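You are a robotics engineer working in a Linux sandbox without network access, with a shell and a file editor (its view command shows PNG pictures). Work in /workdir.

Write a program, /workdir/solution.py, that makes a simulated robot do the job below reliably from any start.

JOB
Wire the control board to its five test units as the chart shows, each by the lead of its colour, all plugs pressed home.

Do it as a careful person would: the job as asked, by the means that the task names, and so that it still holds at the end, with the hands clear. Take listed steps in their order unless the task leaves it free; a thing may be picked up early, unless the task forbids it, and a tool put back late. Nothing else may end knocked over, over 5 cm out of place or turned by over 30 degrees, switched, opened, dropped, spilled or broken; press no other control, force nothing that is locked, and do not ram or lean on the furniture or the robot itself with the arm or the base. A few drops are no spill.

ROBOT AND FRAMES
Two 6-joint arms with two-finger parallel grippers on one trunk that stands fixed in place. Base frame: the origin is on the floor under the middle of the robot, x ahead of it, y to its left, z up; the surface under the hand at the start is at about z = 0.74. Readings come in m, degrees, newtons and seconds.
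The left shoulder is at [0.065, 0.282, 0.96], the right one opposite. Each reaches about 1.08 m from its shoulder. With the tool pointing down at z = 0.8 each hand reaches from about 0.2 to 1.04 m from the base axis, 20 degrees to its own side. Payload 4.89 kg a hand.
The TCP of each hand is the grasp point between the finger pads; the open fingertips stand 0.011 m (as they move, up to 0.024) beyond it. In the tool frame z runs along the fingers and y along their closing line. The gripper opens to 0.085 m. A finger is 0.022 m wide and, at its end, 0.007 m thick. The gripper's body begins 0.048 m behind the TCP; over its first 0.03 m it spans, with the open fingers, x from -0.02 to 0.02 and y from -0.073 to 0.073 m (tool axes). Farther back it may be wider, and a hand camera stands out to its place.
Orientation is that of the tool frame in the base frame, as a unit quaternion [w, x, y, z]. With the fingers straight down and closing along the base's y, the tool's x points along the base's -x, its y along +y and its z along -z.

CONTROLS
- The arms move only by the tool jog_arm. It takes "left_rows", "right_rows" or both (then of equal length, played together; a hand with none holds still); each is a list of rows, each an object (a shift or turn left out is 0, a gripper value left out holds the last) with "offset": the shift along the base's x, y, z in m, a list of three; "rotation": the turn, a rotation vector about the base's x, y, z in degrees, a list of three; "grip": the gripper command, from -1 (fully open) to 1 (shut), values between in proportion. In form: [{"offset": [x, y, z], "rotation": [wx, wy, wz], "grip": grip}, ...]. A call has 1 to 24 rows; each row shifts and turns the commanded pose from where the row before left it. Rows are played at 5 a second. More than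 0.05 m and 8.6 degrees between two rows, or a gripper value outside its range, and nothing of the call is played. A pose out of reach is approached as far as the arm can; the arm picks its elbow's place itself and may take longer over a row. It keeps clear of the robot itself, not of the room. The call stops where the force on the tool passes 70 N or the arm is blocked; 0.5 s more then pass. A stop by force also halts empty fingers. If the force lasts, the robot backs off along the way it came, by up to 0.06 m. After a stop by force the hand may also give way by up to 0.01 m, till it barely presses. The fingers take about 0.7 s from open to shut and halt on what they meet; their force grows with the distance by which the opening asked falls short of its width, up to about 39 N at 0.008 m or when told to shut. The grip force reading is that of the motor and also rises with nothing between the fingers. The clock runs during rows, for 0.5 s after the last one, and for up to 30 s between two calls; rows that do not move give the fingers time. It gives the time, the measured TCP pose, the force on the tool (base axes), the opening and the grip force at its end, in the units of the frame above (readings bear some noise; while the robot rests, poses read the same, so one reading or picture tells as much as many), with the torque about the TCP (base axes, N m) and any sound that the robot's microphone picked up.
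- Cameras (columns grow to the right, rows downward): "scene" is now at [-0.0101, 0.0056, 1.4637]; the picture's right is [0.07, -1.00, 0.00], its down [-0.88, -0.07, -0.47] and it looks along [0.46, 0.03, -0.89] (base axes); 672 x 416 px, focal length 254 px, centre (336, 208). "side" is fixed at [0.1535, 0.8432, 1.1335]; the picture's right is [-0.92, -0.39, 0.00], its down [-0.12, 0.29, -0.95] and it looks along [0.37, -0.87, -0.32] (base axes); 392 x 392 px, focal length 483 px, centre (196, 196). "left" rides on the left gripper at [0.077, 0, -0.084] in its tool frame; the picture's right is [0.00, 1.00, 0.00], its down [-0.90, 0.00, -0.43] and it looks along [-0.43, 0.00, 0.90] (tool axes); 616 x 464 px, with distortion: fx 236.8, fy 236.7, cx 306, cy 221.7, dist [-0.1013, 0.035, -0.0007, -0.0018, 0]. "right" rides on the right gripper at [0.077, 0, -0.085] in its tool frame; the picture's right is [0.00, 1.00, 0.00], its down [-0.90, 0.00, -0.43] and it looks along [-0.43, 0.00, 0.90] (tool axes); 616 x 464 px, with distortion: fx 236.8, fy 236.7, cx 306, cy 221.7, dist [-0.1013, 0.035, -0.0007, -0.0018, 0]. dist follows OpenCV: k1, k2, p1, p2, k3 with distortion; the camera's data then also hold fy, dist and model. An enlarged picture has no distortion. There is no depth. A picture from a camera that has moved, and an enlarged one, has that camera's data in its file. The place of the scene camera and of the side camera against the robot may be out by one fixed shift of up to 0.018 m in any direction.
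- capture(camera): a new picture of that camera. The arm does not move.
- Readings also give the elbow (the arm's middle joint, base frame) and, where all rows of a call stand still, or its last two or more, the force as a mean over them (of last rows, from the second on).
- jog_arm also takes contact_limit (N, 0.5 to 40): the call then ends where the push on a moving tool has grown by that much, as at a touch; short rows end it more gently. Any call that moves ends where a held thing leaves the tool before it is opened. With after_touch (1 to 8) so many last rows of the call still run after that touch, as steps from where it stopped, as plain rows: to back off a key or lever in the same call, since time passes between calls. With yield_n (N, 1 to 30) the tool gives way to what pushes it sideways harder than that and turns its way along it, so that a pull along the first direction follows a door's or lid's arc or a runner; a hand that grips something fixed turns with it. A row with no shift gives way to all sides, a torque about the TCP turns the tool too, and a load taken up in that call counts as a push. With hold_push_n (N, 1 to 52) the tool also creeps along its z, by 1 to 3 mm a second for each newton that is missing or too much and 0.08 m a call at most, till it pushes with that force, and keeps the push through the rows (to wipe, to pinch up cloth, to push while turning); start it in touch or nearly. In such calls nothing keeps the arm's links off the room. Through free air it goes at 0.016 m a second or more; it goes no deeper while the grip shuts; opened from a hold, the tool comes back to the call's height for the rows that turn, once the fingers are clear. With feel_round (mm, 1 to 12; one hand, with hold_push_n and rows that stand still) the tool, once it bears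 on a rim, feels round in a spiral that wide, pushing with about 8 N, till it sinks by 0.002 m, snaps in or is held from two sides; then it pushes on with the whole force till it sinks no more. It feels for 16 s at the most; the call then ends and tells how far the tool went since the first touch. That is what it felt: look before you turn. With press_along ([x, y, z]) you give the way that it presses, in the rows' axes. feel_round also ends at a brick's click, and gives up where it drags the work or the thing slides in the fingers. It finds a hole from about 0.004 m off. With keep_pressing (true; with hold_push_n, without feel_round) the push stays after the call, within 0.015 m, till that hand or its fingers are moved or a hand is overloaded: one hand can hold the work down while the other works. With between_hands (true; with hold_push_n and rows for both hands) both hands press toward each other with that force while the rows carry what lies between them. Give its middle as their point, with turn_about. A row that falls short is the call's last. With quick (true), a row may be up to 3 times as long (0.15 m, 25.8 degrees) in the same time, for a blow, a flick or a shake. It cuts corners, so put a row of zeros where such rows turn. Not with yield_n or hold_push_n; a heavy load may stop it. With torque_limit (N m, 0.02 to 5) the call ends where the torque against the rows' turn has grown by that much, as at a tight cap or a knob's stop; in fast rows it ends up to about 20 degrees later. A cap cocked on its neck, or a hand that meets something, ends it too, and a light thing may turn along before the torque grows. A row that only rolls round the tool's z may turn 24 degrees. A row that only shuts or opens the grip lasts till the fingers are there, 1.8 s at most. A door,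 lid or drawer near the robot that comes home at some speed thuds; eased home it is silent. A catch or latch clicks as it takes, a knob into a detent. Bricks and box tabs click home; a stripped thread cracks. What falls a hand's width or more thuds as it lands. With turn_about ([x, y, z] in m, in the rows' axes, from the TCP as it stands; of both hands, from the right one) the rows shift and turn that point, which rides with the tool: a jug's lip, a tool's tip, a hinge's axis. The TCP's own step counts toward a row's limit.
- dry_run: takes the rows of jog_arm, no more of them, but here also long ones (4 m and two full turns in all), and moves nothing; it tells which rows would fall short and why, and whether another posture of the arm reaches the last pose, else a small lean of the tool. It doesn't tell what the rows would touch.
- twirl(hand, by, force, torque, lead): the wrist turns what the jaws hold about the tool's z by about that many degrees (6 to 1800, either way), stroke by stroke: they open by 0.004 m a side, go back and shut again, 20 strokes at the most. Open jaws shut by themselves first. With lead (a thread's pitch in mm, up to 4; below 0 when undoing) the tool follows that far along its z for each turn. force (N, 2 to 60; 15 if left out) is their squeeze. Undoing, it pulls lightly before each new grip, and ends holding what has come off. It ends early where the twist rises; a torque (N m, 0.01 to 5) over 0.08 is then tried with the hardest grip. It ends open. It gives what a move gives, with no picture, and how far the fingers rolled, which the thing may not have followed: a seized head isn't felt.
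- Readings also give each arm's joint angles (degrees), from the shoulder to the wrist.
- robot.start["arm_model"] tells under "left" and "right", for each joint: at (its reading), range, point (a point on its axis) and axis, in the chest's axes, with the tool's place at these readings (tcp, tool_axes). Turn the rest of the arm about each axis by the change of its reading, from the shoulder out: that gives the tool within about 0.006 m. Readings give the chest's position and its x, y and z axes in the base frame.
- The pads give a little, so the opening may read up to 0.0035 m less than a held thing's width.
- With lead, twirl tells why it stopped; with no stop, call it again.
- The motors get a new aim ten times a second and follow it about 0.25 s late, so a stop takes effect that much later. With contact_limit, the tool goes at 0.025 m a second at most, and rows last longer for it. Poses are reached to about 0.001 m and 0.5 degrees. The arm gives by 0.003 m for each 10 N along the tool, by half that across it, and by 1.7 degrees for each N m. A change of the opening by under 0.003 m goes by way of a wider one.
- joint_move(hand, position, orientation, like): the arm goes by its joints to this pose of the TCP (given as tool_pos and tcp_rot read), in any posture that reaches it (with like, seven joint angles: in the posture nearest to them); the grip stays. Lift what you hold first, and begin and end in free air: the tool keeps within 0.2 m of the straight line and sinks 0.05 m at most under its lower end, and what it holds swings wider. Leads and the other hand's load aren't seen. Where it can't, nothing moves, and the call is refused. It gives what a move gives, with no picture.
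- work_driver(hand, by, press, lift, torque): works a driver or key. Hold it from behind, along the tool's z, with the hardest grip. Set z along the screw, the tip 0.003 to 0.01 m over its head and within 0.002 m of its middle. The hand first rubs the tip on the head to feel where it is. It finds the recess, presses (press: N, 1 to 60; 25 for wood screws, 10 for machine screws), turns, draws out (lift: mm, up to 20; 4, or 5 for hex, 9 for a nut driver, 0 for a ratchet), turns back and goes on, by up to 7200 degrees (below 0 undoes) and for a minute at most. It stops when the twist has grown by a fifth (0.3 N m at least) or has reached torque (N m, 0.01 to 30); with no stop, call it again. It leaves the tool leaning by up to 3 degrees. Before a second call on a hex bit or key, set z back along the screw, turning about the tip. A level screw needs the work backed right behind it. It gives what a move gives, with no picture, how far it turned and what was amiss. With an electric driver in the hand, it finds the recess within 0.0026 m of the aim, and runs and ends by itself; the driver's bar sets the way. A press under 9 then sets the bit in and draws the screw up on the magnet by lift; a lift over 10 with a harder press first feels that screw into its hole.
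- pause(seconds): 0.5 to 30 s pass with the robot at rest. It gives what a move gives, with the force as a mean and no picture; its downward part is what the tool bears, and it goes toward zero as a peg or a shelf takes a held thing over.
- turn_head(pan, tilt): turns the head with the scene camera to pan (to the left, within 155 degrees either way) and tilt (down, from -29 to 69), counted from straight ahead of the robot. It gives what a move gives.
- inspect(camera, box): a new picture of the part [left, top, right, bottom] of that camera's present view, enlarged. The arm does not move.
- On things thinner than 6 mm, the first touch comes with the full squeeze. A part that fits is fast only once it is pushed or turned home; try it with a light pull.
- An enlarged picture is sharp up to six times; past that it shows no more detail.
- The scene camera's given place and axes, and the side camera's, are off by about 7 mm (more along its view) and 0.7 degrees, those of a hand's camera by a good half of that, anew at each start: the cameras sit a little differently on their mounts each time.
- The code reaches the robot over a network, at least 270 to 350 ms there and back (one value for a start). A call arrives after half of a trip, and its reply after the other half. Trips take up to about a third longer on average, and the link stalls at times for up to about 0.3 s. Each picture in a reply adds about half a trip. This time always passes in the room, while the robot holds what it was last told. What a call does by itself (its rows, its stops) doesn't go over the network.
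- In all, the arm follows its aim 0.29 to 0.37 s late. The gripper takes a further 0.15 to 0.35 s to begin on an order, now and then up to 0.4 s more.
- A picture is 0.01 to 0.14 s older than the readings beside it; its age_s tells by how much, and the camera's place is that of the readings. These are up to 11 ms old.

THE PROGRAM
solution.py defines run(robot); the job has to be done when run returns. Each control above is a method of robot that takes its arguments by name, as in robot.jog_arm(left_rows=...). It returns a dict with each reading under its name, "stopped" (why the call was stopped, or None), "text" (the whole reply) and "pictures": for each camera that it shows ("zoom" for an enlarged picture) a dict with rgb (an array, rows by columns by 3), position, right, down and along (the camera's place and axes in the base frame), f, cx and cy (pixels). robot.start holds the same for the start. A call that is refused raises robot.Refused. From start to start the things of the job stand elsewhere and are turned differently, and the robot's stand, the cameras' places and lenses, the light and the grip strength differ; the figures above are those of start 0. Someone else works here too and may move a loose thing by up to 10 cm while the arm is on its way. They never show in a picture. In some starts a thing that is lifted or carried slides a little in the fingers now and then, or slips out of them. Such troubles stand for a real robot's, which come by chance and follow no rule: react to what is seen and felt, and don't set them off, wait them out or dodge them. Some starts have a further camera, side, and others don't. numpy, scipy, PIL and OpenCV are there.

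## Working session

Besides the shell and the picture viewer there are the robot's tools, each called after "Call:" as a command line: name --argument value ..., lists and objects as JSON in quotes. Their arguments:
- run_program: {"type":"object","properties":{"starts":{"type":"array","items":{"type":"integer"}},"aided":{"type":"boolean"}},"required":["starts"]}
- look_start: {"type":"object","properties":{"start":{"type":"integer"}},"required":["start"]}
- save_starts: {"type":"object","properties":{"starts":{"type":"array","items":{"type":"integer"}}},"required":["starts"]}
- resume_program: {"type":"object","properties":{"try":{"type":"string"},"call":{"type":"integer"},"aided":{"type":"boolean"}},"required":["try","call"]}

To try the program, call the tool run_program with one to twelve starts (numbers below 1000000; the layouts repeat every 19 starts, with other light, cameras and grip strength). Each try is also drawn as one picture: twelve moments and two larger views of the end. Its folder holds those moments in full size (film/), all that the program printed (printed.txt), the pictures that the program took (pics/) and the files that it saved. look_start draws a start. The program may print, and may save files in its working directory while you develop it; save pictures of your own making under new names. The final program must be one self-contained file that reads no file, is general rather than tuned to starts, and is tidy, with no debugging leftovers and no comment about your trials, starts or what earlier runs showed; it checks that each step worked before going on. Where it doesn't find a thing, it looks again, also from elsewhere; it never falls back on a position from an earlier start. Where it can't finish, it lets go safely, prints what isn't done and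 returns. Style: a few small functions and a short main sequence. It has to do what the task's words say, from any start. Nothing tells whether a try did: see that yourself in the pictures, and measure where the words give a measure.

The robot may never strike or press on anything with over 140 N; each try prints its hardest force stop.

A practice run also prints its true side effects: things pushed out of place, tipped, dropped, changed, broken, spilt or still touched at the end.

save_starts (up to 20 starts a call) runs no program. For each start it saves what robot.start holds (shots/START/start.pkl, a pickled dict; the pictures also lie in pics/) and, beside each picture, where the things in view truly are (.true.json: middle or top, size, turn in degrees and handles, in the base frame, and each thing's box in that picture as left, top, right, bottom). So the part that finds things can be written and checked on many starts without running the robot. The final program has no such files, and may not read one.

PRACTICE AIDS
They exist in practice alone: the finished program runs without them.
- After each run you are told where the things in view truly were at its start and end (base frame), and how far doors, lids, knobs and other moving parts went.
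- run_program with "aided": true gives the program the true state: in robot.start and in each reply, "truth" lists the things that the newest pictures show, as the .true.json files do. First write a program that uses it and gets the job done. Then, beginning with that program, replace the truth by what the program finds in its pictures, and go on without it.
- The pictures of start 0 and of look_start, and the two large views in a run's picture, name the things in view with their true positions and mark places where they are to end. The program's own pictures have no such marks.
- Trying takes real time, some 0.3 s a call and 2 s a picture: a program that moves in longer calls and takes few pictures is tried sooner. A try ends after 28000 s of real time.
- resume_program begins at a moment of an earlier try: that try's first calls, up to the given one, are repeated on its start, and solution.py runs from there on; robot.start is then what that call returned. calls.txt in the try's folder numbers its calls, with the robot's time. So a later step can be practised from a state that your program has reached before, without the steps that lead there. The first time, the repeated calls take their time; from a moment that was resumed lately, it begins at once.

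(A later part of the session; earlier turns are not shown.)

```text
ose from here)', 'truth': [{'name': 'brown lead', 'centre': [0.373, -0.162, 0.743], 'corners': [[0.341, -0.226, 0.742], [0.376, -0.233, 0.742], [0.417, -0.084, 0.746], [0.37, -0.072, 0.746]], 'top_z': 0.746}, {'name': 'brown plug', 'centre': [0.375, -0.053, 0.746], 'size': [0.016, 0.013, 0.042], 'yaw': -14.0, 'tilt': 90, 'foot_top_z': [0.74, 0.753]}, {'name': 'brown plug', 'centre': [0.422, -0.065, 0.746], 'size': [0.016, 0.013, 0.042], 'yaw': -15.0, 'tilt': 90, 'foot_top_z': [0.74, 0.753]}, {'name': 'red lead', 'centre': [0.304, -0.255, 0.743], 'corners': [[0.28, -0.321, 0.742], [0.321, -0.325, 0.742], [0.333, -0.17, 0.746], [0.285, -0.167, 0.746]], 'top_z': 0.746}, {'name': 'red plug', 'centre': [0.286, -0.147, 0.746], 'size': [0.016, 0.013, 0.042], 'yaw': -4.0, 'tilt': 90, 'foot_top_z': [0.74, 0.753]}, {'name': 'red plug', 'centre': [0.334, -0.15, 0.747], 'size': [0.016, 0.013, 0.042], 'yaw': -4.0, 'tilt': 90, 'foot_top_z': [0.74, 0.753]}, {'name': 'yellow lead', 'centre': [0.279, 0.205, 0.743], 'corners': [[0.235, 0.149, 0.742], [0.268, 0.136, 0.742], [0.334, 0.275, 0.746], [0.289, 0.293, 0.746]], 'top_z': 0.746}, {'name': 'yellow plug', 'centre': [0.297, 0.312, 0.746], 'size': [0.013, 0.013, 0.042], 'yaw': -22.0, 'tilt': 90, 'foot_top_z': [0.74, 0.753]}, {'name': 'yellow plug', 'centre': [0.341, 0.294, 0.746], 'size': [0.013, 0.013, 0.042], 'yaw': -22.0, 'tilt': 90, 'foot_top_z': [0.74, 0.753]}, {'name': 'white lead', 'centre': [0.426, 0.163, 0.743], 'corners': [[0.39, 0.242, 0.746], [0.42, 0.09, 0.742], [0.452, 0.096, 0.742], [0.437, 0.253, 0.746]], 'top_z': 0.746}, {'name': 'white plug', 'centre': [0.385, 0.262, 0.746], 'size': [0.013, 0.013, 0.042], 'yaw': 14.0, 'tilt': 90, 'foot_top_z': [0.74,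 0.753]}, {'name': 'white plug', 'centre': [0.432, 0.273, 0.746], 'size': [0.013, 0.013, 0.042], 'yaw': 14.0, 'tilt': 90, 'foot_top_z': [0.74, 0.753]}, {'name': 'blue lead', 'centre': [0.32, -0.067, 0.743], 'corners': [[0.29, -0.122, 0.742], [0.34, -0.123, 0.742], [0.346, 0.02, 0.746], [0.307, -0.007, 0.746]], 'top_z': 0.746}, {'name': 'blue plug', 'centre': [0.296, 0.009, 0.746], 'size': [0.013, 0.013, 0.042], 'yaw': 35.0, 'tilt': 90, 'foot_top_z': [0.74, 0.753]}, {'name': 'blue plug', 'centre': [0.335, 0.036, 0.746], 'size': [0.013, 0.013, 0.042], 'yaw': 35.0, 'tilt': 90, 'foot_top_z': [0.74, 0.753]}, {'name': 'spares carton', 'centre': [0.405, -0.4, 0.75], 'size': [0.044, 0.066, 0.02], 'yaw': -85.0, 'tilt': 0, 'foot_top_z': [0.74, 0.76]}], 'pictures': {}}

start 4: the program ran to its end; ended at 50 s after 34 calls; force stops 0; side effects: none; picture: runs/007_start4/film.png
truly, at the start (base frame, m): brown lead middle [0.397, -0.177, 0.743]; brown plug middle [0.374, -0.071, 0.746], turned -1.0 degrees; brown plug middle [0.422, -0.072, 0.746], turned -1.0 degrees; red lead middle [0.361, -0.286, 0.743]; red plug middle [0.301, -0.196, 0.746], turned 21.0 degrees; red plug middle [0.345, -0.179, 0.747], turned 21.0 degrees; yellow lead middle [0.406, 0.169, 0.743]; yellow plug middle [0.332, 0.249, 0.746], turned 30.0 degrees; yellow plug middle [0.374, 0.273, 0.746], turned 30.0 degrees; white lead middle [0.335, 0.048, 0.743]; white plug middle [0.312, 0.154, 0.746], turned -1.0 degrees; white plug middle [0.36, 0.153, 0.746], turned -1.0 degrees; blue lead middle [0.322, -0.097, 0.743]; blue plug middle [0.295, -0.006, 0.746], turned 24.0 degrees; blue plug middle [0.339, 0.013, 0.747], turned 24.0 degrees; thumb bolt middle [0.525, 0.38,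 0.763], turned -90.0 degrees
truly, at the end (base frame, m): brown lead middle [0.397, -0.177, 0.743]; brown plug middle [0.374, -0.071, 0.746], turned -1.0 degrees; brown plug middle [0.422, -0.072, 0.746], turned -1.0 degrees; red lead middle [0.361, -0.286, 0.743]; red plug middle [0.301, -0.196, 0.746], turned 21.0 degrees; red plug middle [0.345, -0.179, 0.747], turned 21.0 degrees; yellow lead middle [0.406, 0.169, 0.743]; yellow plug middle [0.332, 0.249, 0.746], turned 30.0 degrees; yellow plug middle [0.374, 0.273, 0.746], turned 30.0 degrees; white lead middle [0.335, 0.048, 0.743]; white plug middle [0.312, 0.154, 0.746], turned -1.0 degrees; white plug middle [0.36, 0.153, 0.746], turned -1.0 degrees; blue lead middle [0.322, -0.097, 0.743]; blue plug middle [0.295, -0.006, 0.746], turned 24.0 degrees; blue plug middle [0.339, 0.013, 0.747], turned 24.0 degrees; frame wheel middle [0.44, 0.38, 0.769], turned -90.0 degrees
rom here)', 'truth': [{'name': 'brown lead', 'centre': [0.397, -0.177, 0.743], 'corners': [[0.374, -0.091, 0.746], [0.38, -0.247, 0.742], [0.416, -0.246, 0.742], [0.422, -0.092, 0.746]], 'top_z': 0.746}, {'name': 'brown plug', 'centre': [0.374, -0.071, 0.746], 'size': [0.016, 0.013, 0.042], 'yaw': -1.0, 'tilt': 90, 'foot_top_z': [0.74, 0.753]}, {'name': 'brown plug', 'centre': [0.422, -0.072, 0.746], 'size': [0.016, 0.013, 0.042], 'yaw': -1.0, 'tilt': 90, 'foot_top_z': [0.74, 0.753]}, {'name': 'red lead', 'centre': [0.361, -0.286, 0.743], 'corners': [[0.308, -0.214, 0.746], [0.367, -0.356, 0.742], [0.404, -0.348, 0.742], [0.353, -0.197, 0.746]], 'top_z': 0.746}, {'name': 'red plug', 'centre': [0.301, -0.196, 0.746], 'size': [0.016, 0.013, 0.042], 'yaw': 21.0, 'tilt': 90, 'foot_top_z': [0.74, 0.753]}, {'name': 'red plug', 'centre': [0.345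, -0.179, 0.747], 'size': [0.016, 0.013, 0.042], 'yaw': 21.0, 'tilt': 90, 'foot_top_z': [0.74, 0.753]}, {'name': 'yellow lead', 'centre': [0.406, 0.169, 0.743], 'corners': [[0.342, 0.232, 0.746], [0.422, 0.1, 0.742], [0.453, 0.117, 0.742], [0.384, 0.255, 0.746]], 'top_z': 0.746}, {'name': 'yellow plug', 'centre': [0.332, 0.249, 0.746], 'size': [0.013, 0.013, 0.042], 'yaw': 30.0, 'tilt': 90, 'foot_top_z': [0.74, 0.753]}, {'name': 'yellow plug', 'centre': [0.374, 0.273, 0.746], 'size': [0.013, 0.013, 0.042], 'yaw': 30.0, 'tilt': 90, 'foot_top_z': [0.74, 0.753]}, {'name': 'white lead', 'centre': [0.335, 0.048, 0.743], 'corners': [[0.312, 0.134, 0.746], [0.318, -0.022, 0.742], [0.354, -0.021, 0.742], [0.36, 0.133, 0.746]], 'top_z': 0.746}, {'name': 'white plug', 'centre': [0.312, 0.154, 0.746], 'size': [0.013, 0.013, 0.042], 'yaw': -1.0, 'tilt': 90, 'foot_top_z': [0.74, 0.753]}, {'name': 'white plug', 'centre': [0.36, 0.153, 0.746], 'size': [0.013, 0.013, 0.042], 'yaw': -1.0, 'tilt': 90, 'foot_top_z': [0.74, 0.753]}, {'name': 'blue lead', 'centre': [0.322, -0.097, 0.743], 'corners': [[0.292, -0.163, 0.742], [0.325, -0.166, 0.742], [0.347, -0.005, 0.747], [0.303, -0.025, 0.746]], 'top_z': 0.747}, {'name': 'blue plug', 'centre': [0.295, -0.006, 0.746], 'size': [0.013, 0.013, 0.042], 'yaw': 24.0, 'tilt': 90, 'foot_top_z': [0.74, 0.753]}, {'name': 'blue plug', 'centre': [0.339, 0.013, 0.747], 'size': [0.013, 0.013, 0.042], 'yaw': 24.0, 'tilt': 90, 'foot_top_z': [0.74, 0.753]}, {'name': 'frame wheel', 'centre': [0.44, 0.38, 0.769], 'size': [0.029, 0.05, 0.05], 'yaw': -90.0, 'tilt': 0, 'foot_top_z': [0.744, 0.794]}], 'pictures': {}}

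start 5: the program ran to its end; ended at 49 s after 34 calls; force stops 0; side effects: none; picture: runs/007_start5/film.png
truly, at the start (base frame, m): brown lead middle [0.371, -0.19, 0.743]; brown plug middle [0.336, -0.087, 0.746], turned 6.0 degrees; brown plug middle [0.383, -0.082, 0.746], turned 6.0 degrees; red lead middle [0.221, -0.266, 0.743]; red plug middle [0.217, -0.157, 0.747], turned -11.0 degrees; red plug middle [0.264, -0.166, 0.747], turned -11.0 degrees; yellow lead middle [0.29, 0.21, 0.743]; yellow plug middle [0.291, 0.318, 0.746], turned -13.0 degrees; yellow plug middle [0.337, 0.308, 0.746], turned -13.0 degrees; white lead middle [0.375, 0.064, 0.743]; white plug middle [0.331, 0.159, 0.746], turned 18.0 degrees; white plug middle [0.377, 0.174, 0.746], turned 18.0 degrees; blue lead middle [0.25, -0.096, 0.743]; blue plug middle [0.241, -0.002, 0.746], turned -26.0 degrees; blue plug middle [0.284, -0.023, 0.746], turned -26.0 degrees; thumb bolt middle [0.475, 0.43, 0.763], turned -90.0 degrees
truly, at the end (base frame, m): brown lead middle [0.371, -0.19, 0.743]; brown plug middle [0.336, -0.087, 0.746], turned 6.0 degrees; brown plug middle [0.383, -0.082, 0.746], turned 6.0 degrees; red lead middle [0.221, -0.266, 0.743]; red plug middle [0.217, -0.157, 0.747], turned -11.0 degrees; red plug middle [0.264, -0.166, 0.747], turned -11.0 degrees; yellow lead middle [0.29, 0.21, 0.743]; yellow plug middle [0.291, 0.318, 0.746], turned -13.0 degrees; yellow plug middle [0.337, 0.308, 0.746], turned -13.0 degrees; white lead middle [0.375, 0.064, 0.743]; white plug middle [0.331, 0.159, 0.746], turned 18.0 degrees; white plug middle [0.377, 0.174, 0.746], turned 18.0 degrees; blue lead middle [0.25, -0.096, 0.743]; blue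 plug middle [0.241, -0.002, 0.746], turned -26.0 degrees; blue plug middle [0.284, -0.023, 0.746], turned -26.0 degrees; frame wheel middle [0.39, 0.43, 0.769], turned -90.0 degrees
om here)', 'truth': [{'name': 'brown lead', 'centre': [0.371, -0.19, 0.743], 'corners': [[0.338, -0.107, 0.746], [0.363, -0.261, 0.742], [0.398, -0.255, 0.742], [0.386, -0.102, 0.746]], 'top_z': 0.746}, {'name': 'brown plug', 'centre': [0.336, -0.087, 0.746], 'size': [0.016, 0.013, 0.042], 'yaw': 6.0, 'tilt': 90, 'foot_top_z': [0.74, 0.753]}, {'name': 'brown plug', 'centre': [0.383, -0.082, 0.746], 'size': [0.016, 0.013, 0.042], 'yaw': 6.0, 'tilt': 90, 'foot_top_z': [0.74, 0.753]}, {'name': 'red lead', 'centre': [0.221, -0.266, 0.743], 'corners': [[0.188, -0.328, 0.742], [0.223, -0.34, 0.742], [0.26, -0.186, 0.746], [0.213, -0.176, 0.746]], 'top_z': 0.746}, {'name': 'red plug', 'centre': [0.217, -0.157, 0.747], 'size': [0.016, 0.013, 0.042], 'yaw': -11.0, 'tilt': 90, 'foot_top_z': [0.74, 0.753]}, {'name': 'red plug', 'centre': [0.264, -0.166, 0.747], 'size': [0.016, 0.013, 0.042], 'yaw': -11.0, 'tilt': 90, 'foot_top_z': [0.74, 0.753]}, {'name': 'yellow lead', 'centre': [0.29, 0.21, 0.743], 'corners': [[0.256, 0.148, 0.742], [0.289, 0.14, 0.742], [0.333, 0.288, 0.746], [0.286, 0.299, 0.746]], 'top_z': 0.746}, {'name': 'yellow plug', 'centre': [0.291, 0.318, 0.746], 'size': [0.013, 0.013, 0.042], 'yaw': -13.0, 'tilt': 90, 'foot_top_z': [0.74, 0.753]}, {'name': 'yellow plug', 'centre': [0.337, 0.308, 0.746], 'size': [0.013, 0.013, 0.042], 'yaw': -13.0, 'tilt': 90, 'foot_top_z': [0.74, 0.753]}, {'name': 'white lead', 'centre': [0.375, 0.064, 0.743], 'corners': [[0.338, 0.14, 0.746], [0.368, -0.008, 0.742], [0.403, -0.002, 0.742], [0.383, 0.155, 0.746]], 'top_z': 0.746}, {'name': 'white plug', 'centre':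 [0.331, 0.159, 0.746], 'size': [0.013, 0.013, 0.042], 'yaw': 18.0, 'tilt': 90, 'foot_top_z': [0.74, 0.753]}, {'name': 'white plug', 'centre': [0.377, 0.174, 0.746], 'size': [0.013, 0.013, 0.042], 'yaw': 18.0, 'tilt': 90, 'foot_top_z': [0.74, 0.753]}, {'name': 'blue lead', 'centre': [0.25, -0.096, 0.743], 'corners': [[0.187, -0.075, 0.742], [0.244, -0.142, 0.742], [0.317, -0.119, 0.742], [0.232, -0.02, 0.746]], 'top_z': 0.746}, {'name': 'blue plug', 'centre': [0.241, -0.002, 0.746], 'size': [0.013, 0.013, 0.042], 'yaw': -26.0, 'tilt': 90, 'foot_top_z': [0.74, 0.753]}, {'name': 'blue plug', 'centre': [0.284, -0.023, 0.746], 'size': [0.013, 0.013, 0.042], 'yaw': -26.0, 'tilt': 90, 'foot_top_z': [0.74, 0.753]}, {'name': 'frame wheel', 'centre': [0.39, 0.43, 0.769], 'size': [0.029, 0.05, 0.05], 'yaw': -90.0, 'tilt': 0, 'foot_top_z': [0.744, 0.794]}], 'pictures': {}}

start 6: the program ran to its end; ended at 51 s after 34 calls; force stops 0; side effects: none; picture: runs/007_start6/film.png
truly, at the start (base frame, m): brown lead middle [0.367, -0.144, 0.743]; brown plug middle [0.335, -0.04, 0.746], turned 5.0 degrees; brown plug middle [0.383, -0.037, 0.747], turned 5.0 degrees; red lead middle [0.265, -0.309, 0.743]; red plug middle [0.243, -0.202, 0.746], turned -2.0 degrees; red plug middle [0.291, -0.204, 0.746], turned -2.0 degrees; yellow lead middle [0.308, 0.218, 0.743]; yellow plug middle [0.277, 0.322, 0.746], turned 4.0 degrees; yellow plug middle [0.325, 0.325, 0.746], turned 4.0 degrees; white lead middle [0.366, 0.001, 0.743]; white plug middle [0.323, 0.1, 0.746], turned 11.0 degrees; white plug middle [0.37, 0.109, 0.746], turned 11.0 degrees; blue lead middle [0.237, -0.059, 0.743]; blue plug middle [0.208, 0.046, 0.746], turned 2.0 degrees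; blue plug middle [0.256, 0.048, 0.746], turned 2.0 degrees; wiring chart middle [0.67, -0.013, 0.873], turned -82.0 degrees
truly, at the end (base frame, m): brown lead middle [0.367, -0.144, 0.743]; brown plug middle [0.335, -0.04, 0.746], turned 5.0 degrees; brown plug middle [0.383, -0.037, 0.747], turned 5.0 degrees; red lead middle [0.265, -0.309, 0.743]; red plug middle [0.243, -0.202, 0.746], turned -2.0 degrees; red plug middle [0.291, -0.204, 0.746], turned -2.0 degrees; yellow lead middle [0.308, 0.218, 0.743]; yellow plug middle [0.277, 0.322, 0.746], turned 4.0 degrees; yellow plug middle [0.325, 0.325, 0.746], turned 4.0 degrees; white lead middle [0.366, 0.001, 0.743]; white plug middle [0.323, 0.1, 0.746], turned 11.0 degrees; white plug middle [0.37, 0.109, 0.746], turned 11.0 degrees; blue lead middle [0.237, -0.059, 0.743]; blue plug middle [0.208, 0.046, 0.746], turned 2.0 degrees; blue plug middle [0.256, 0.048, 0.746], turned 2.0 degrees; ribbed belt middle [0.28, 0.47, 0.744], turned -90.0 degrees
 last pose from here)', 'truth': [{'name': 'brown lead', 'centre': [0.367, -0.144, 0.743], 'corners': [[0.336, -0.06, 0.746], [0.356, -0.215, 0.742], [0.392, -0.211, 0.742], [0.385, -0.057, 0.747]], 'top_z': 0.747}, {'name': 'brown plug', 'centre': [0.335, -0.04, 0.746], 'size': [0.016, 0.013, 0.042], 'yaw': 5.0, 'tilt': 90, 'foot_top_z': [0.74, 0.753]}, {'name': 'brown plug', 'centre': [0.383, -0.037, 0.747], 'size': [0.016, 0.013, 0.042], 'yaw': 5.0, 'tilt': 89, 'foot_top_z': [0.74, 0.754]}, {'name': 'red lead', 'centre': [0.265, -0.309, 0.743], 'corners': [[0.243, -0.222, 0.746], [0.243, -0.376, 0.742], [0.284, -0.378, 0.742], [0.291, -0.224, 0.746]], 'top_z': 0.746}, {'name': 'red plug', 'centre': [0.243, -0.202, 0.746], 'size': [0.016, 0.013, 0.042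], 'yaw': -2.0, 'tilt': 90, 'foot_top_z': [0.74, 0.753]}, {'name': 'red plug', 'centre': [0.291, -0.204, 0.746], 'size': [0.016, 0.013, 0.042], 'yaw': -2.0, 'tilt': 90, 'foot_top_z': [0.74, 0.753]}, {'name': 'yellow lead', 'centre': [0.308, 0.218, 0.743], 'corners': [[0.278, 0.302, 0.746], [0.293, 0.149, 0.742], [0.324, 0.147, 0.742], [0.326, 0.305, 0.746]], 'top_z': 0.746}, {'name': 'yellow plug', 'centre': [0.277, 0.322, 0.746], 'size': [0.013, 0.013, 0.042], 'yaw': 4.0, 'tilt': 90, 'foot_top_z': [0.74, 0.753]}, {'name': 'yellow plug', 'centre': [0.325, 0.325, 0.746], 'size': [0.013, 0.013, 0.042], 'yaw': 4.0, 'tilt': 90, 'foot_top_z': [0.74, 0.753]}, {'name': 'white lead', 'centre': [0.366, 0.001, 0.743], 'corners': [[0.327, 0.081, 0.746], [0.364, -0.071, 0.742], [0.399, -0.063, 0.742], [0.374, 0.089, 0.746]], 'top_z': 0.746}, {'name': 'white plug', 'centre': [0.323, 0.1, 0.746], 'size': [0.013, 0.013, 0.042], 'yaw': 11.0, 'tilt': 90, 'foot_top_z': [0.74, 0.753]}, {'name': 'white plug', 'centre': [0.37, 0.109, 0.746], 'size': [0.013, 0.013, 0.042], 'yaw': 11.0, 'tilt': 90, 'foot_top_z': [0.74, 0.753]}, {'name': 'blue lead', 'centre': [0.237, -0.059, 0.743], 'corners': [[0.209, 0.026, 0.746], [0.221, -0.126, 0.742], [0.259, -0.126, 0.742], [0.257, 0.028, 0.746]], 'top_z': 0.746}, {'name': 'blue plug', 'centre': [0.208, 0.046, 0.746], 'size': [0.013, 0.013, 0.042], 'yaw': 2.0, 'tilt': 90, 'foot_top_z': [0.74, 0.753]}, {'name': 'blue plug', 'centre': [0.256, 0.048, 0.746], 'size': [0.013, 0.013, 0.042], 'yaw': 2.0, 'tilt': 90, 'foot_top_z': [0.74, 0.753]}, {'name': 'ribbed belt', 'centre': [0.28, 0.47, 0.744], 'size': [0.1, 0.1, 0.009], 'yaw': -90.0, 'tilt': 0, 'foot_top_z': [0.74, 0.749]}], 'pictures': {}}

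start 7: the program ran to its end; ended at 47 s after 34 calls; force stops 0; side effects: none; picture: runs/007_start7/film.png
truly, at the start (base frame, m): brown lead middle [0.332, -0.148, 0.743]; brown plug middle [0.326, -0.04, 0.746], turned -10.0 degrees; brown plug middle [0.374, -0.048, 0.746], turned -10.0 degrees; red lead middle [0.232, -0.279, 0.743]; red plug middle [0.221, -0.171, 0.746], turned -7.0 degrees; red plug middle [0.269, -0.176, 0.746], turned -7.0 degrees; yellow lead middle [0.312, 0.193, 0.743]; yellow plug middle [0.297, 0.299, 0.746], turned -1.0 degrees; yellow plug middle [0.345, 0.298, 0.746], turned -1.0 degrees; white lead middle [0.353, 0.062, 0.743]; white plug middle [0.343, 0.17, 0.746], turned -8.0 degrees; white plug middle [0.391, 0.164, 0.746], turned -8.0 degrees; blue lead middle [0.224, -0.008, 0.743]; blue plug middle [0.248, 0.094, 0.746], turned -29.0 degrees; blue plug middle [0.292, 0.079, 0.746], turned -28.0 degrees; wiring chart middle [0.703, 0.035, 0.873], turned -93.0 degrees
truly, at the end (base frame, m): brown lead middle [0.332, -0.148, 0.743]; brown plug middle [0.326, -0.04, 0.746], turned -10.0 degrees; brown plug middle [0.374, -0.048, 0.746], turned -10.0 degrees; red lead middle [0.232, -0.279, 0.743]; red plug middle [0.221, -0.171, 0.746], turned -7.0 degrees; red plug middle [0.269, -0.176, 0.746], turned -7.0 degrees; yellow lead middle [0.312, 0.193, 0.743]; yellow plug middle [0.297, 0.299, 0.746], turned -1.0 degrees; yellow plug middle [0.345, 0.298, 0.746], turned -1.0 degrees; white lead middle [0.353, 0.062, 0.743]; white plug middle [0.343, 0.17, 0.746], turned -8.0 degrees; white plug middle [0.391, 0.164, 0.746], turned -8.0 degrees; blue lead middle [0.224, -0.008, 0.743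]; blue plug middle [0.248, 0.094, 0.746], turned -29.0 degrees; blue plug middle [0.292, 0.079, 0.746], turned -28.0 degrees; frame wheel middle [0.39, 0.43, 0.769], turned -90.0 degrees
e from here)', 'truth': [{'name': 'brown lead', 'centre': [0.332, -0.148, 0.743], 'corners': [[0.304, -0.215, 0.742], [0.34, -0.219, 0.742], [0.37, -0.068, 0.746], [0.323, -0.06, 0.746]], 'top_z': 0.746}, {'name': 'brown plug', 'centre': [0.326, -0.04, 0.746], 'size': [0.016, 0.013, 0.042], 'yaw': -10.0, 'tilt': 90, 'foot_top_z': [0.74, 0.753]}, {'name': 'brown plug', 'centre': [0.374, -0.048, 0.746], 'size': [0.016, 0.013, 0.042], 'yaw': -10.0, 'tilt': 90, 'foot_top_z': [0.74, 0.753]}, {'name': 'red lead', 'centre': [0.232, -0.279, 0.743], 'corners': [[0.204, -0.343, 0.742], [0.245, -0.35, 0.742], [0.266, -0.196, 0.746], [0.219, -0.19, 0.746]], 'top_z': 0.746}, {'name': 'red plug', 'centre': [0.221, -0.171, 0.746], 'size': [0.016, 0.013, 0.042], 'yaw': -7.0, 'tilt': 90, 'foot_top_z': [0.74, 0.753]}, {'name': 'red plug', 'centre': [0.269, -0.176, 0.746], 'size': [0.016, 0.013, 0.042], 'yaw': -7.0, 'tilt': 90, 'foot_top_z': [0.74, 0.753]}, {'name': 'yellow lead', 'centre': [0.312, 0.193, 0.743], 'corners': [[0.285, 0.126, 0.742], [0.316, 0.122, 0.742], [0.344, 0.278, 0.746], [0.296, 0.279, 0.746]], 'top_z': 0.746}, {'name': 'yellow plug', 'centre': [0.297, 0.299, 0.746], 'size': [0.013, 0.013, 0.042], 'yaw': -1.0, 'tilt': 90, 'foot_top_z': [0.74, 0.753]}, {'name': 'yellow plug', 'centre': [0.345, 0.298, 0.746], 'size': [0.013, 0.013, 0.042], 'yaw': -1.0, 'tilt': 90, 'foot_top_z': [0.74, 0.753]}, {'name': 'white lead', 'centre': [0.353, 0.062, 0.743], 'corners': [[0.328, -0.005, 0.742], [0.364, -0.008, 0.742], [0.388, 0.144, 0.746], [0.34, 0.15, 0.746]], 'top_z': 0.746}, {'name': 'white plug',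 'centre': [0.343, 0.17, 0.746], 'size': [0.013, 0.013, 0.042], 'yaw': -8.0, 'tilt': 90, 'foot_top_z': [0.74, 0.753]}, {'name': 'white plug', 'centre': [0.391, 0.164, 0.746], 'size': [0.013, 0.013, 0.042], 'yaw': -8.0, 'tilt': 90, 'foot_top_z': [0.74, 0.753]}, {'name': 'blue lead', 'centre': [0.224, -0.008, 0.743], 'corners': [[0.179, -0.063, 0.742], [0.215, -0.077, 0.742], [0.283, 0.062, 0.746], [0.239, 0.076, 0.746]], 'top_z': 0.746}, {'name': 'blue plug', 'centre': [0.248, 0.094, 0.746], 'size': [0.013, 0.013, 0.042], 'yaw': -29.0, 'tilt': 90, 'foot_top_z': [0.74, 0.753]}, {'name': 'blue plug', 'centre': [0.292, 0.079, 0.746], 'size': [0.013, 0.013, 0.042], 'yaw': -28.0, 'tilt': 90, 'foot_top_z': [0.74, 0.753]}, {'name': 'frame wheel', 'centre': [0.39, 0.43, 0.769], 'size': [0.029, 0.05, 0.05], 'yaw': -90.0, 'tilt': 0, 'foot_top_z': [0.744, 0.794]}], 'pictures': {}}

start 8: the program ran to its end; ended at 48 s after 34 calls; force stops 0; side effects: none; picture: runs/007_start8/film.png
truly, at the start (base frame, m): brown lead middle [0.43, -0.079, 0.743]; brown plug middle [0.381, 0.016, 0.746], turned 17.0 degrees; brown plug middle [0.427, 0.03, 0.747], turned 17.0 degrees; red lead middle [0.316, -0.273, 0.743]; red plug middle [0.306, -0.164, 0.746], turned -7.0 degrees; red plug middle [0.353, -0.171, 0.746], turned -7.0 degrees; yellow lead middle [0.346, 0.252, 0.743]; yellow plug middle [0.375, 0.356, 0.746], turned -28.0 degrees; yellow plug middle [0.417, 0.334, 0.746], turned -28.0 degrees; white lead middle [0.403, 0.083, 0.748]; white plug middle [0.384, 0.169, 0.746], turned -6.0 degrees; white plug middle [0.432, 0.164, 0.746], turned -6.0 degrees; blue lead middle [0.26, -0.04, 0.743]; blue plug middle [0.286, 0.065, 0.746], turned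 -27.0 degrees; blue plug middle [0.329, 0.044, 0.746], turned -27.0 degrees; thumb bolt middle [0.525, 0.48, 0.763], turned -90.0 degrees
truly, at the end (base frame, m): brown lead middle [0.43, -0.079, 0.743]; brown plug middle [0.381, 0.016, 0.746], turned 17.0 degrees; brown plug middle [0.427, 0.03, 0.747], turned 17.0 degrees; red lead middle [0.316, -0.273, 0.743]; red plug middle [0.306, -0.164, 0.746], turned -7.0 degrees; red plug middle [0.353, -0.171, 0.746], turned -7.0 degrees; yellow lead middle [0.346, 0.252, 0.743]; yellow plug middle [0.375, 0.356, 0.746], turned -28.0 degrees; yellow plug middle [0.417, 0.334, 0.746], turned -28.0 degrees; white lead middle [0.403, 0.083, 0.748]; white plug middle [0.384, 0.169, 0.746], turned -6.0 degrees; white plug middle [0.432, 0.164, 0.746], turned -6.0 degrees; blue lead middle [0.26, -0.04, 0.743]; blue plug middle [0.286, 0.065, 0.746], turned -27.0 degrees; blue plug middle [0.329, 0.044, 0.746], turned -27.0 degrees; frame wheel middle [0.44, 0.48, 0.769], turned -90.0 degrees
t pose from here)', 'truth': [{'name': 'brown lead', 'centre': [0.43, -0.079, 0.743], 'corners': [[0.387, -0.003, 0.746], [0.432, -0.152, 0.742], [0.465, -0.14, 0.742], [0.433, 0.011, 0.746]], 'top_z': 0.746}, {'name': 'brown plug', 'centre': [0.381, 0.016, 0.746], 'size': [0.016, 0.013, 0.042], 'yaw': 17.0, 'tilt': 90, 'foot_top_z': [0.74, 0.753]}, {'name': 'brown plug', 'centre': [0.427, 0.03, 0.747], 'size': [0.016, 0.013, 0.042], 'yaw': 17.0, 'tilt': 90, 'foot_top_z': [0.74, 0.753]}, {'name': 'red lead', 'centre': [0.316, -0.273, 0.743], 'corners': [[0.288, -0.337, 0.742], [0.328, -0.344, 0.742], [0.351, -0.19, 0.746], [0.303, -0.184, 0.746]], 'top_z': 0.746}, {'name': 'red plug', 'centre': [0.306, -0.164, 0.746], 'size': [0.016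, 0.013, 0.042], 'yaw': -7.0, 'tilt': 90, 'foot_top_z': [0.74, 0.753]}, {'name': 'red plug', 'centre': [0.353, -0.171, 0.746], 'size': [0.016, 0.013, 0.042], 'yaw': -7.0, 'tilt': 90, 'foot_top_z': [0.74, 0.753]}, {'name': 'yellow lead', 'centre': [0.346, 0.252, 0.743], 'corners': [[0.296, 0.202, 0.742], [0.322, 0.183, 0.742], [0.408, 0.316, 0.746], [0.366, 0.339, 0.746]], 'top_z': 0.746}, {'name': 'yellow plug', 'centre': [0.375, 0.356, 0.746], 'size': [0.013, 0.013, 0.042], 'yaw': -28.0, 'tilt': 90, 'foot_top_z': [0.74, 0.753]}, {'name': 'yellow plug', 'centre': [0.417, 0.334, 0.746], 'size': [0.013, 0.013, 0.042], 'yaw': -28.0, 'tilt': 90, 'foot_top_z': [0.74, 0.753]}, {'name': 'white lead', 'centre': [0.403, 0.083, 0.748], 'corners': [[0.333, 0.069, 0.742], [0.387, 0.04, 0.742], [0.467, 0.087, 0.769], [0.382, 0.149, 0.746]], 'top_z': 0.769}, {'name': 'white plug', 'centre': [0.384, 0.169, 0.746], 'size': [0.013, 0.013, 0.042], 'yaw': -6.0, 'tilt': 90, 'foot_top_z': [0.74, 0.753]}, {'name': 'white plug', 'centre': [0.432, 0.164, 0.746], 'size': [0.013, 0.013, 0.042], 'yaw': -6.0, 'tilt': 90, 'foot_top_z': [0.74, 0.753]}, {'name': 'blue lead', 'centre': [0.26, -0.04, 0.743], 'corners': [[0.214, -0.091, 0.742], [0.247, -0.11, 0.742], [0.32, 0.026, 0.746], [0.277, 0.047, 0.746]], 'top_z': 0.746}, {'name': 'blue plug', 'centre': [0.286, 0.065, 0.746], 'size': [0.013, 0.013, 0.042], 'yaw': -27.0, 'tilt': 90, 'foot_top_z': [0.74, 0.753]}, {'name': 'blue plug', 'centre': [0.329, 0.044, 0.746], 'size': [0.013, 0.013, 0.042], 'yaw': -27.0, 'tilt': 90, 'foot_top_z': [0.74, 0.753]}, {'name': 'frame wheel', 'centre': [0.44, 0.48, 0.769], 'size': [0.029, 0.05, 0.05], 'yaw': -90.0, 'tilt': 0, 'foot_top_z': [0.744, 0.794]}], 'pictures': {}}

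start 9: the program ran to its end; ended at 49 s after 34 calls; force stops 0; side effects: none; picture: runs/007_start9/film.png
truly, at the start (base frame, m): brown lead middle [0.323, -0.196, 0.743]; brown plug middle [0.322, -0.088, 0.746], turned -13.0 degrees; brown plug middle [0.369, -0.098, 0.746], turned -13.0 degrees; red lead middle [0.236, -0.137, 0.743]; red plug middle [0.212, -0.03, 0.746], turned 0.0 degrees; red plug middle [0.26, -0.031, 0.747], turned 0.0 degrees; yellow lead middle [0.249, 0.185, 0.743]; yellow plug middle [0.239, 0.293, 0.746], turned -8.0 degrees; yellow plug middle [0.287, 0.286, 0.746], turned -8.0 degrees; white lead middle [0.344, 0.075, 0.743]; white plug middle [0.332, 0.183, 0.746], turned -6.0 degrees; white plug middle [0.379, 0.178, 0.746], turned -6.0 degrees; blue lead middle [0.269, -0.024, 0.743]; blue plug middle [0.243, 0.051, 0.746], turned 16.0 degrees; blue plug middle [0.29, 0.065, 0.746], turned 16.0 degrees; wiring chart middle [0.693, -0.046, 0.873], turned -94.0 degrees
truly, at the end (base frame, m): brown lead middle [0.323, -0.196, 0.743]; brown plug middle [0.322, -0.088, 0.746], turned -13.0 degrees; brown plug middle [0.369, -0.098, 0.746], turned -13.0 degrees; red lead middle [0.236, -0.137, 0.743]; red plug middle [0.212, -0.03, 0.746], turned 0.0 degrees; red plug middle [0.26, -0.031, 0.747], turned 0.0 degrees; yellow lead middle [0.249, 0.185, 0.743]; yellow plug middle [0.239, 0.293, 0.746], turned -8.0 degrees; yellow plug middle [0.287, 0.286, 0.746], turned -8.0 degrees; white lead middle [0.344, 0.075, 0.743]; white plug middle [0.332, 0.183, 0.746], turned -6.0 degrees; white plug middle [0.379, 0.178, 0.746], turned -6.0 degrees; blue lead middle [0.269, -0.024, 0.743]; blue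 plug middle [0.243, 0.051, 0.746], turned 16.0 degrees; blue plug middle [0.29, 0.065, 0.746], turned 16.0 degrees; frame wheel middle [0.39, 0.43, 0.769], turned -90.0 degrees
ast pose from here)', 'truth': [{'name': 'brown lead', 'centre': [0.323, -0.196, 0.743], 'corners': [[0.292, -0.262, 0.742], [0.327, -0.267, 0.742], [0.365, -0.118, 0.746], [0.318, -0.107, 0.746]], 'top_z': 0.746}, {'name': 'brown plug', 'centre': [0.322, -0.088, 0.746], 'size': [0.016, 0.013, 0.042], 'yaw': -13.0, 'tilt': 90, 'foot_top_z': [0.74, 0.753]}, {'name': 'brown plug', 'centre': [0.369, -0.098, 0.746], 'size': [0.016, 0.013, 0.042], 'yaw': -13.0, 'tilt': 90, 'foot_top_z': [0.74, 0.753]}, {'name': 'red lead', 'centre': [0.236, -0.137, 0.743], 'corners': [[0.212, -0.05, 0.746], [0.216, -0.204, 0.742], [0.257, -0.206, 0.742], [0.26, -0.051, 0.748]], 'top_z': 0.748}, {'name': 'red plug', 'centre': [0.212, -0.03, 0.746], 'size': [0.016, 0.013, 0.042], 'yaw': 0.0, 'tilt': 90, 'foot_top_z': [0.74, 0.753]}, {'name': 'red plug', 'centre': [0.26, -0.031, 0.747], 'size': [0.016, 0.013, 0.042], 'yaw': 0.0, 'tilt': 88, 'foot_top_z': [0.74, 0.754]}, {'name': 'yellow lead', 'centre': [0.249, 0.185, 0.743], 'corners': [[0.22, 0.12, 0.742], [0.25, 0.112, 0.742], [0.284, 0.267, 0.746], [0.236, 0.273, 0.746]], 'top_z': 0.746}, {'name': 'yellow plug', 'centre': [0.239, 0.293, 0.746], 'size': [0.013, 0.013, 0.042], 'yaw': -8.0, 'tilt': 90, 'foot_top_z': [0.74, 0.753]}, {'name': 'yellow plug', 'centre': [0.287, 0.286, 0.746], 'size': [0.013, 0.013, 0.042], 'yaw': -8.0, 'tilt': 90, 'foot_top_z': [0.74, 0.753]}, {'name': 'white lead', 'centre': [0.344, 0.075, 0.743], 'corners': [[0.321, 0.007, 0.742], [0.357, 0.005, 0.742], [0.377, 0.158, 0.746], [0.33, 0.163, 0.746]], 'top_z': 0.746}, {'name': 'white plug', 'centre':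 [0.332, 0.183, 0.746], 'size': [0.013, 0.013, 0.042], 'yaw': -6.0, 'tilt': 90, 'foot_top_z': [0.74, 0.753]}, {'name': 'white plug', 'centre': [0.379, 0.178, 0.746], 'size': [0.013, 0.013, 0.042], 'yaw': -6.0, 'tilt': 90, 'foot_top_z': [0.74, 0.753]}, {'name': 'blue lead', 'centre': [0.269, -0.024, 0.743], 'corners': [[0.209, 0.01, 0.742], [0.245, -0.074, 0.743], [0.324, -0.048, 0.742], [0.295, 0.046, 0.746]], 'top_z': 0.746}, {'name': 'blue plug', 'centre': [0.243, 0.051, 0.746], 'size': [0.013, 0.013, 0.042], 'yaw': 16.0, 'tilt': 90, 'foot_top_z': [0.74, 0.753]}, {'name': 'blue plug', 'centre': [0.29, 0.065, 0.746], 'size': [0.013, 0.013, 0.042], 'yaw': 16.0, 'tilt': 90, 'foot_top_z': [0.74, 0.753]}, {'name': 'frame wheel', 'centre': [0.39, 0.43, 0.769], 'size': [0.029, 0.05, 0.05], 'yaw': -90.0, 'tilt': 0, 'foot_top_z': [0.744, 0.794]}], 'pictures': {}}

start 10: the program ran to its end; ended at 51 s after 34 calls; force stops 0; side effects: none; picture: runs/007_start10/film.png
truly, at the start (base frame, m): brown lead middle [0.42, -0.083, 0.743]; brown plug middle [0.375, 0.016, 0.746], turned 11.0 degrees; brown plug middle [0.422, 0.026, 0.747], turned 11.0 degrees; red lead middle [0.287, -0.175, 0.743]; red plug middle [0.292, -0.066, 0.746], turned -16.0 degrees; red plug middle [0.338, -0.079, 0.746], turned -16.0 degrees; yellow lead middle [0.355, 0.242, 0.743]; yellow plug middle [0.387, 0.345, 0.746], turned -30.0 degrees; yellow plug middle [0.428, 0.321, 0.746], turned -30.0 degrees; white lead middle [0.4, 0.083, 0.743]; white plug middle [0.381, 0.157, 0.746], turned -8.0 degrees; white plug middle [0.429, 0.15, 0.746], turned -8.0 degrees; blue lead middle [0.269, 0.059, 0.743]; blue plug middle [0.287, 0.166, 0.746], turned -23.0 degrees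; blue plug middle [0.332, 0.147, 0.746], turned -23.0 degrees; thumb bolt middle [0.525, 0.48, 0.763], turned -90.0 degrees
truly, at the end (base frame, m): brown lead middle [0.42, -0.083, 0.743]; brown plug middle [0.375, 0.016, 0.746], turned 11.0 degrees; brown plug middle [0.422, 0.026, 0.747], turned 11.0 degrees; red lead middle [0.287, -0.175, 0.743]; red plug middle [0.292, -0.066, 0.746], turned -16.0 degrees; red plug middle [0.338, -0.079, 0.746], turned -16.0 degrees; yellow lead middle [0.355, 0.242, 0.743]; yellow plug middle [0.387, 0.345, 0.746], turned -30.0 degrees; yellow plug middle [0.428, 0.321, 0.746], turned -30.0 degrees; white lead middle [0.4, 0.083, 0.743]; white plug middle [0.381, 0.157, 0.746], turned -8.0 degrees; white plug middle [0.429, 0.15, 0.746], turned -8.0 degrees; blue lead middle [0.269, 0.059, 0.743]; blue plug middle [0.287, 0.166, 0.746], turned -23.0 degrees; blue plug middle [0.332, 0.147, 0.746], turned -23.0 degrees; ribbed belt middle [0.33, 0.52, 0.744], turned -90.0 degrees
t pose from here)', 'truth': [{'name': 'brown lead', 'centre': [0.42, -0.083, 0.743], 'corners': [[0.379, -0.003, 0.746], [0.418, -0.155, 0.742], [0.453, -0.145, 0.742], [0.426, 0.006, 0.746]], 'top_z': 0.746}, {'name': 'brown plug', 'centre': [0.375, 0.016, 0.746], 'size': [0.016, 0.013, 0.042], 'yaw': 11.0, 'tilt': 90, 'foot_top_z': [0.74, 0.753]}, {'name': 'brown plug', 'centre': [0.422, 0.026, 0.747], 'size': [0.016, 0.013, 0.042], 'yaw': 11.0, 'tilt': 90, 'foot_top_z': [0.74, 0.753]}, {'name': 'red lead', 'centre': [0.287, -0.175, 0.743], 'corners': [[0.249, -0.234, 0.742], [0.288, -0.247, 0.742], [0.333, -0.098, 0.746], [0.287, -0.085, 0.746]], 'top_z': 0.746}, {'name': 'red plug', 'centre': [0.292, -0.066, 0.746], 'size': [0.016, 0.013, 0.042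], 'yaw': -16.0, 'tilt': 90, 'foot_top_z': [0.74, 0.753]}, {'name': 'red plug', 'centre': [0.338, -0.079, 0.746], 'size': [0.016, 0.013, 0.042], 'yaw': -16.0, 'tilt': 90, 'foot_top_z': [0.74, 0.753]}, {'name': 'yellow lead', 'centre': [0.355, 0.242, 0.743], 'corners': [[0.303, 0.193, 0.742], [0.333, 0.175, 0.742], [0.418, 0.304, 0.746], [0.377, 0.328, 0.746]], 'top_z': 0.746}, {'name': 'yellow plug', 'centre': [0.387, 0.345, 0.746], 'size': [0.013, 0.013, 0.042], 'yaw': -30.0, 'tilt': 90, 'foot_top_z': [0.74, 0.753]}, {'name': 'yellow plug', 'centre': [0.428, 0.321, 0.746], 'size': [0.013, 0.013, 0.042], 'yaw': -30.0, 'tilt': 90, 'foot_top_z': [0.74, 0.753]}, {'name': 'white lead', 'centre': [0.4, 0.083, 0.743], 'corners': [[0.33, 0.057, 0.742], [0.449, 0.058, 0.742], [0.454, 0.132, 0.742], [0.379, 0.137, 0.746]], 'top_z': 0.747}, {'name': 'white plug', 'centre': [0.381, 0.157, 0.746], 'size': [0.013, 0.013, 0.042], 'yaw': -8.0, 'tilt': 90, 'foot_top_z': [0.74, 0.753]}, {'name': 'white plug', 'centre': [0.429, 0.15, 0.746], 'size': [0.013, 0.013, 0.042], 'yaw': -8.0, 'tilt': 90, 'foot_top_z': [0.74, 0.753]}, {'name': 'blue lead', 'centre': [0.269, 0.059, 0.743], 'corners': [[0.229, 0.001, 0.742], [0.261, -0.012, 0.742], [0.324, 0.129, 0.746], [0.28, 0.147, 0.746]], 'top_z': 0.746}, {'name': 'blue plug', 'centre': [0.287, 0.166, 0.746], 'size': [0.013, 0.013, 0.042], 'yaw': -23.0, 'tilt': 90, 'foot_top_z': [0.74, 0.753]}, {'name': 'blue plug', 'centre': [0.332, 0.147, 0.746], 'size': [0.013, 0.013, 0.042], 'yaw': -23.0, 'tilt': 90, 'foot_top_z': [0.74, 0.753]}, {'name': 'ribbed belt', 'centre': [0.33, 0.52, 0.744], 'size': [0.1, 0.1, 0.009], 'yaw': -90.0, 'tilt': 0, 'foot_top_z': [0.74, 0.749]}], 'pictures': {}}

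start 11: the program ran to its end; ended at 52 s after 34 calls; force stops 0; side effects: none; picture: runs/007_start11/film.png
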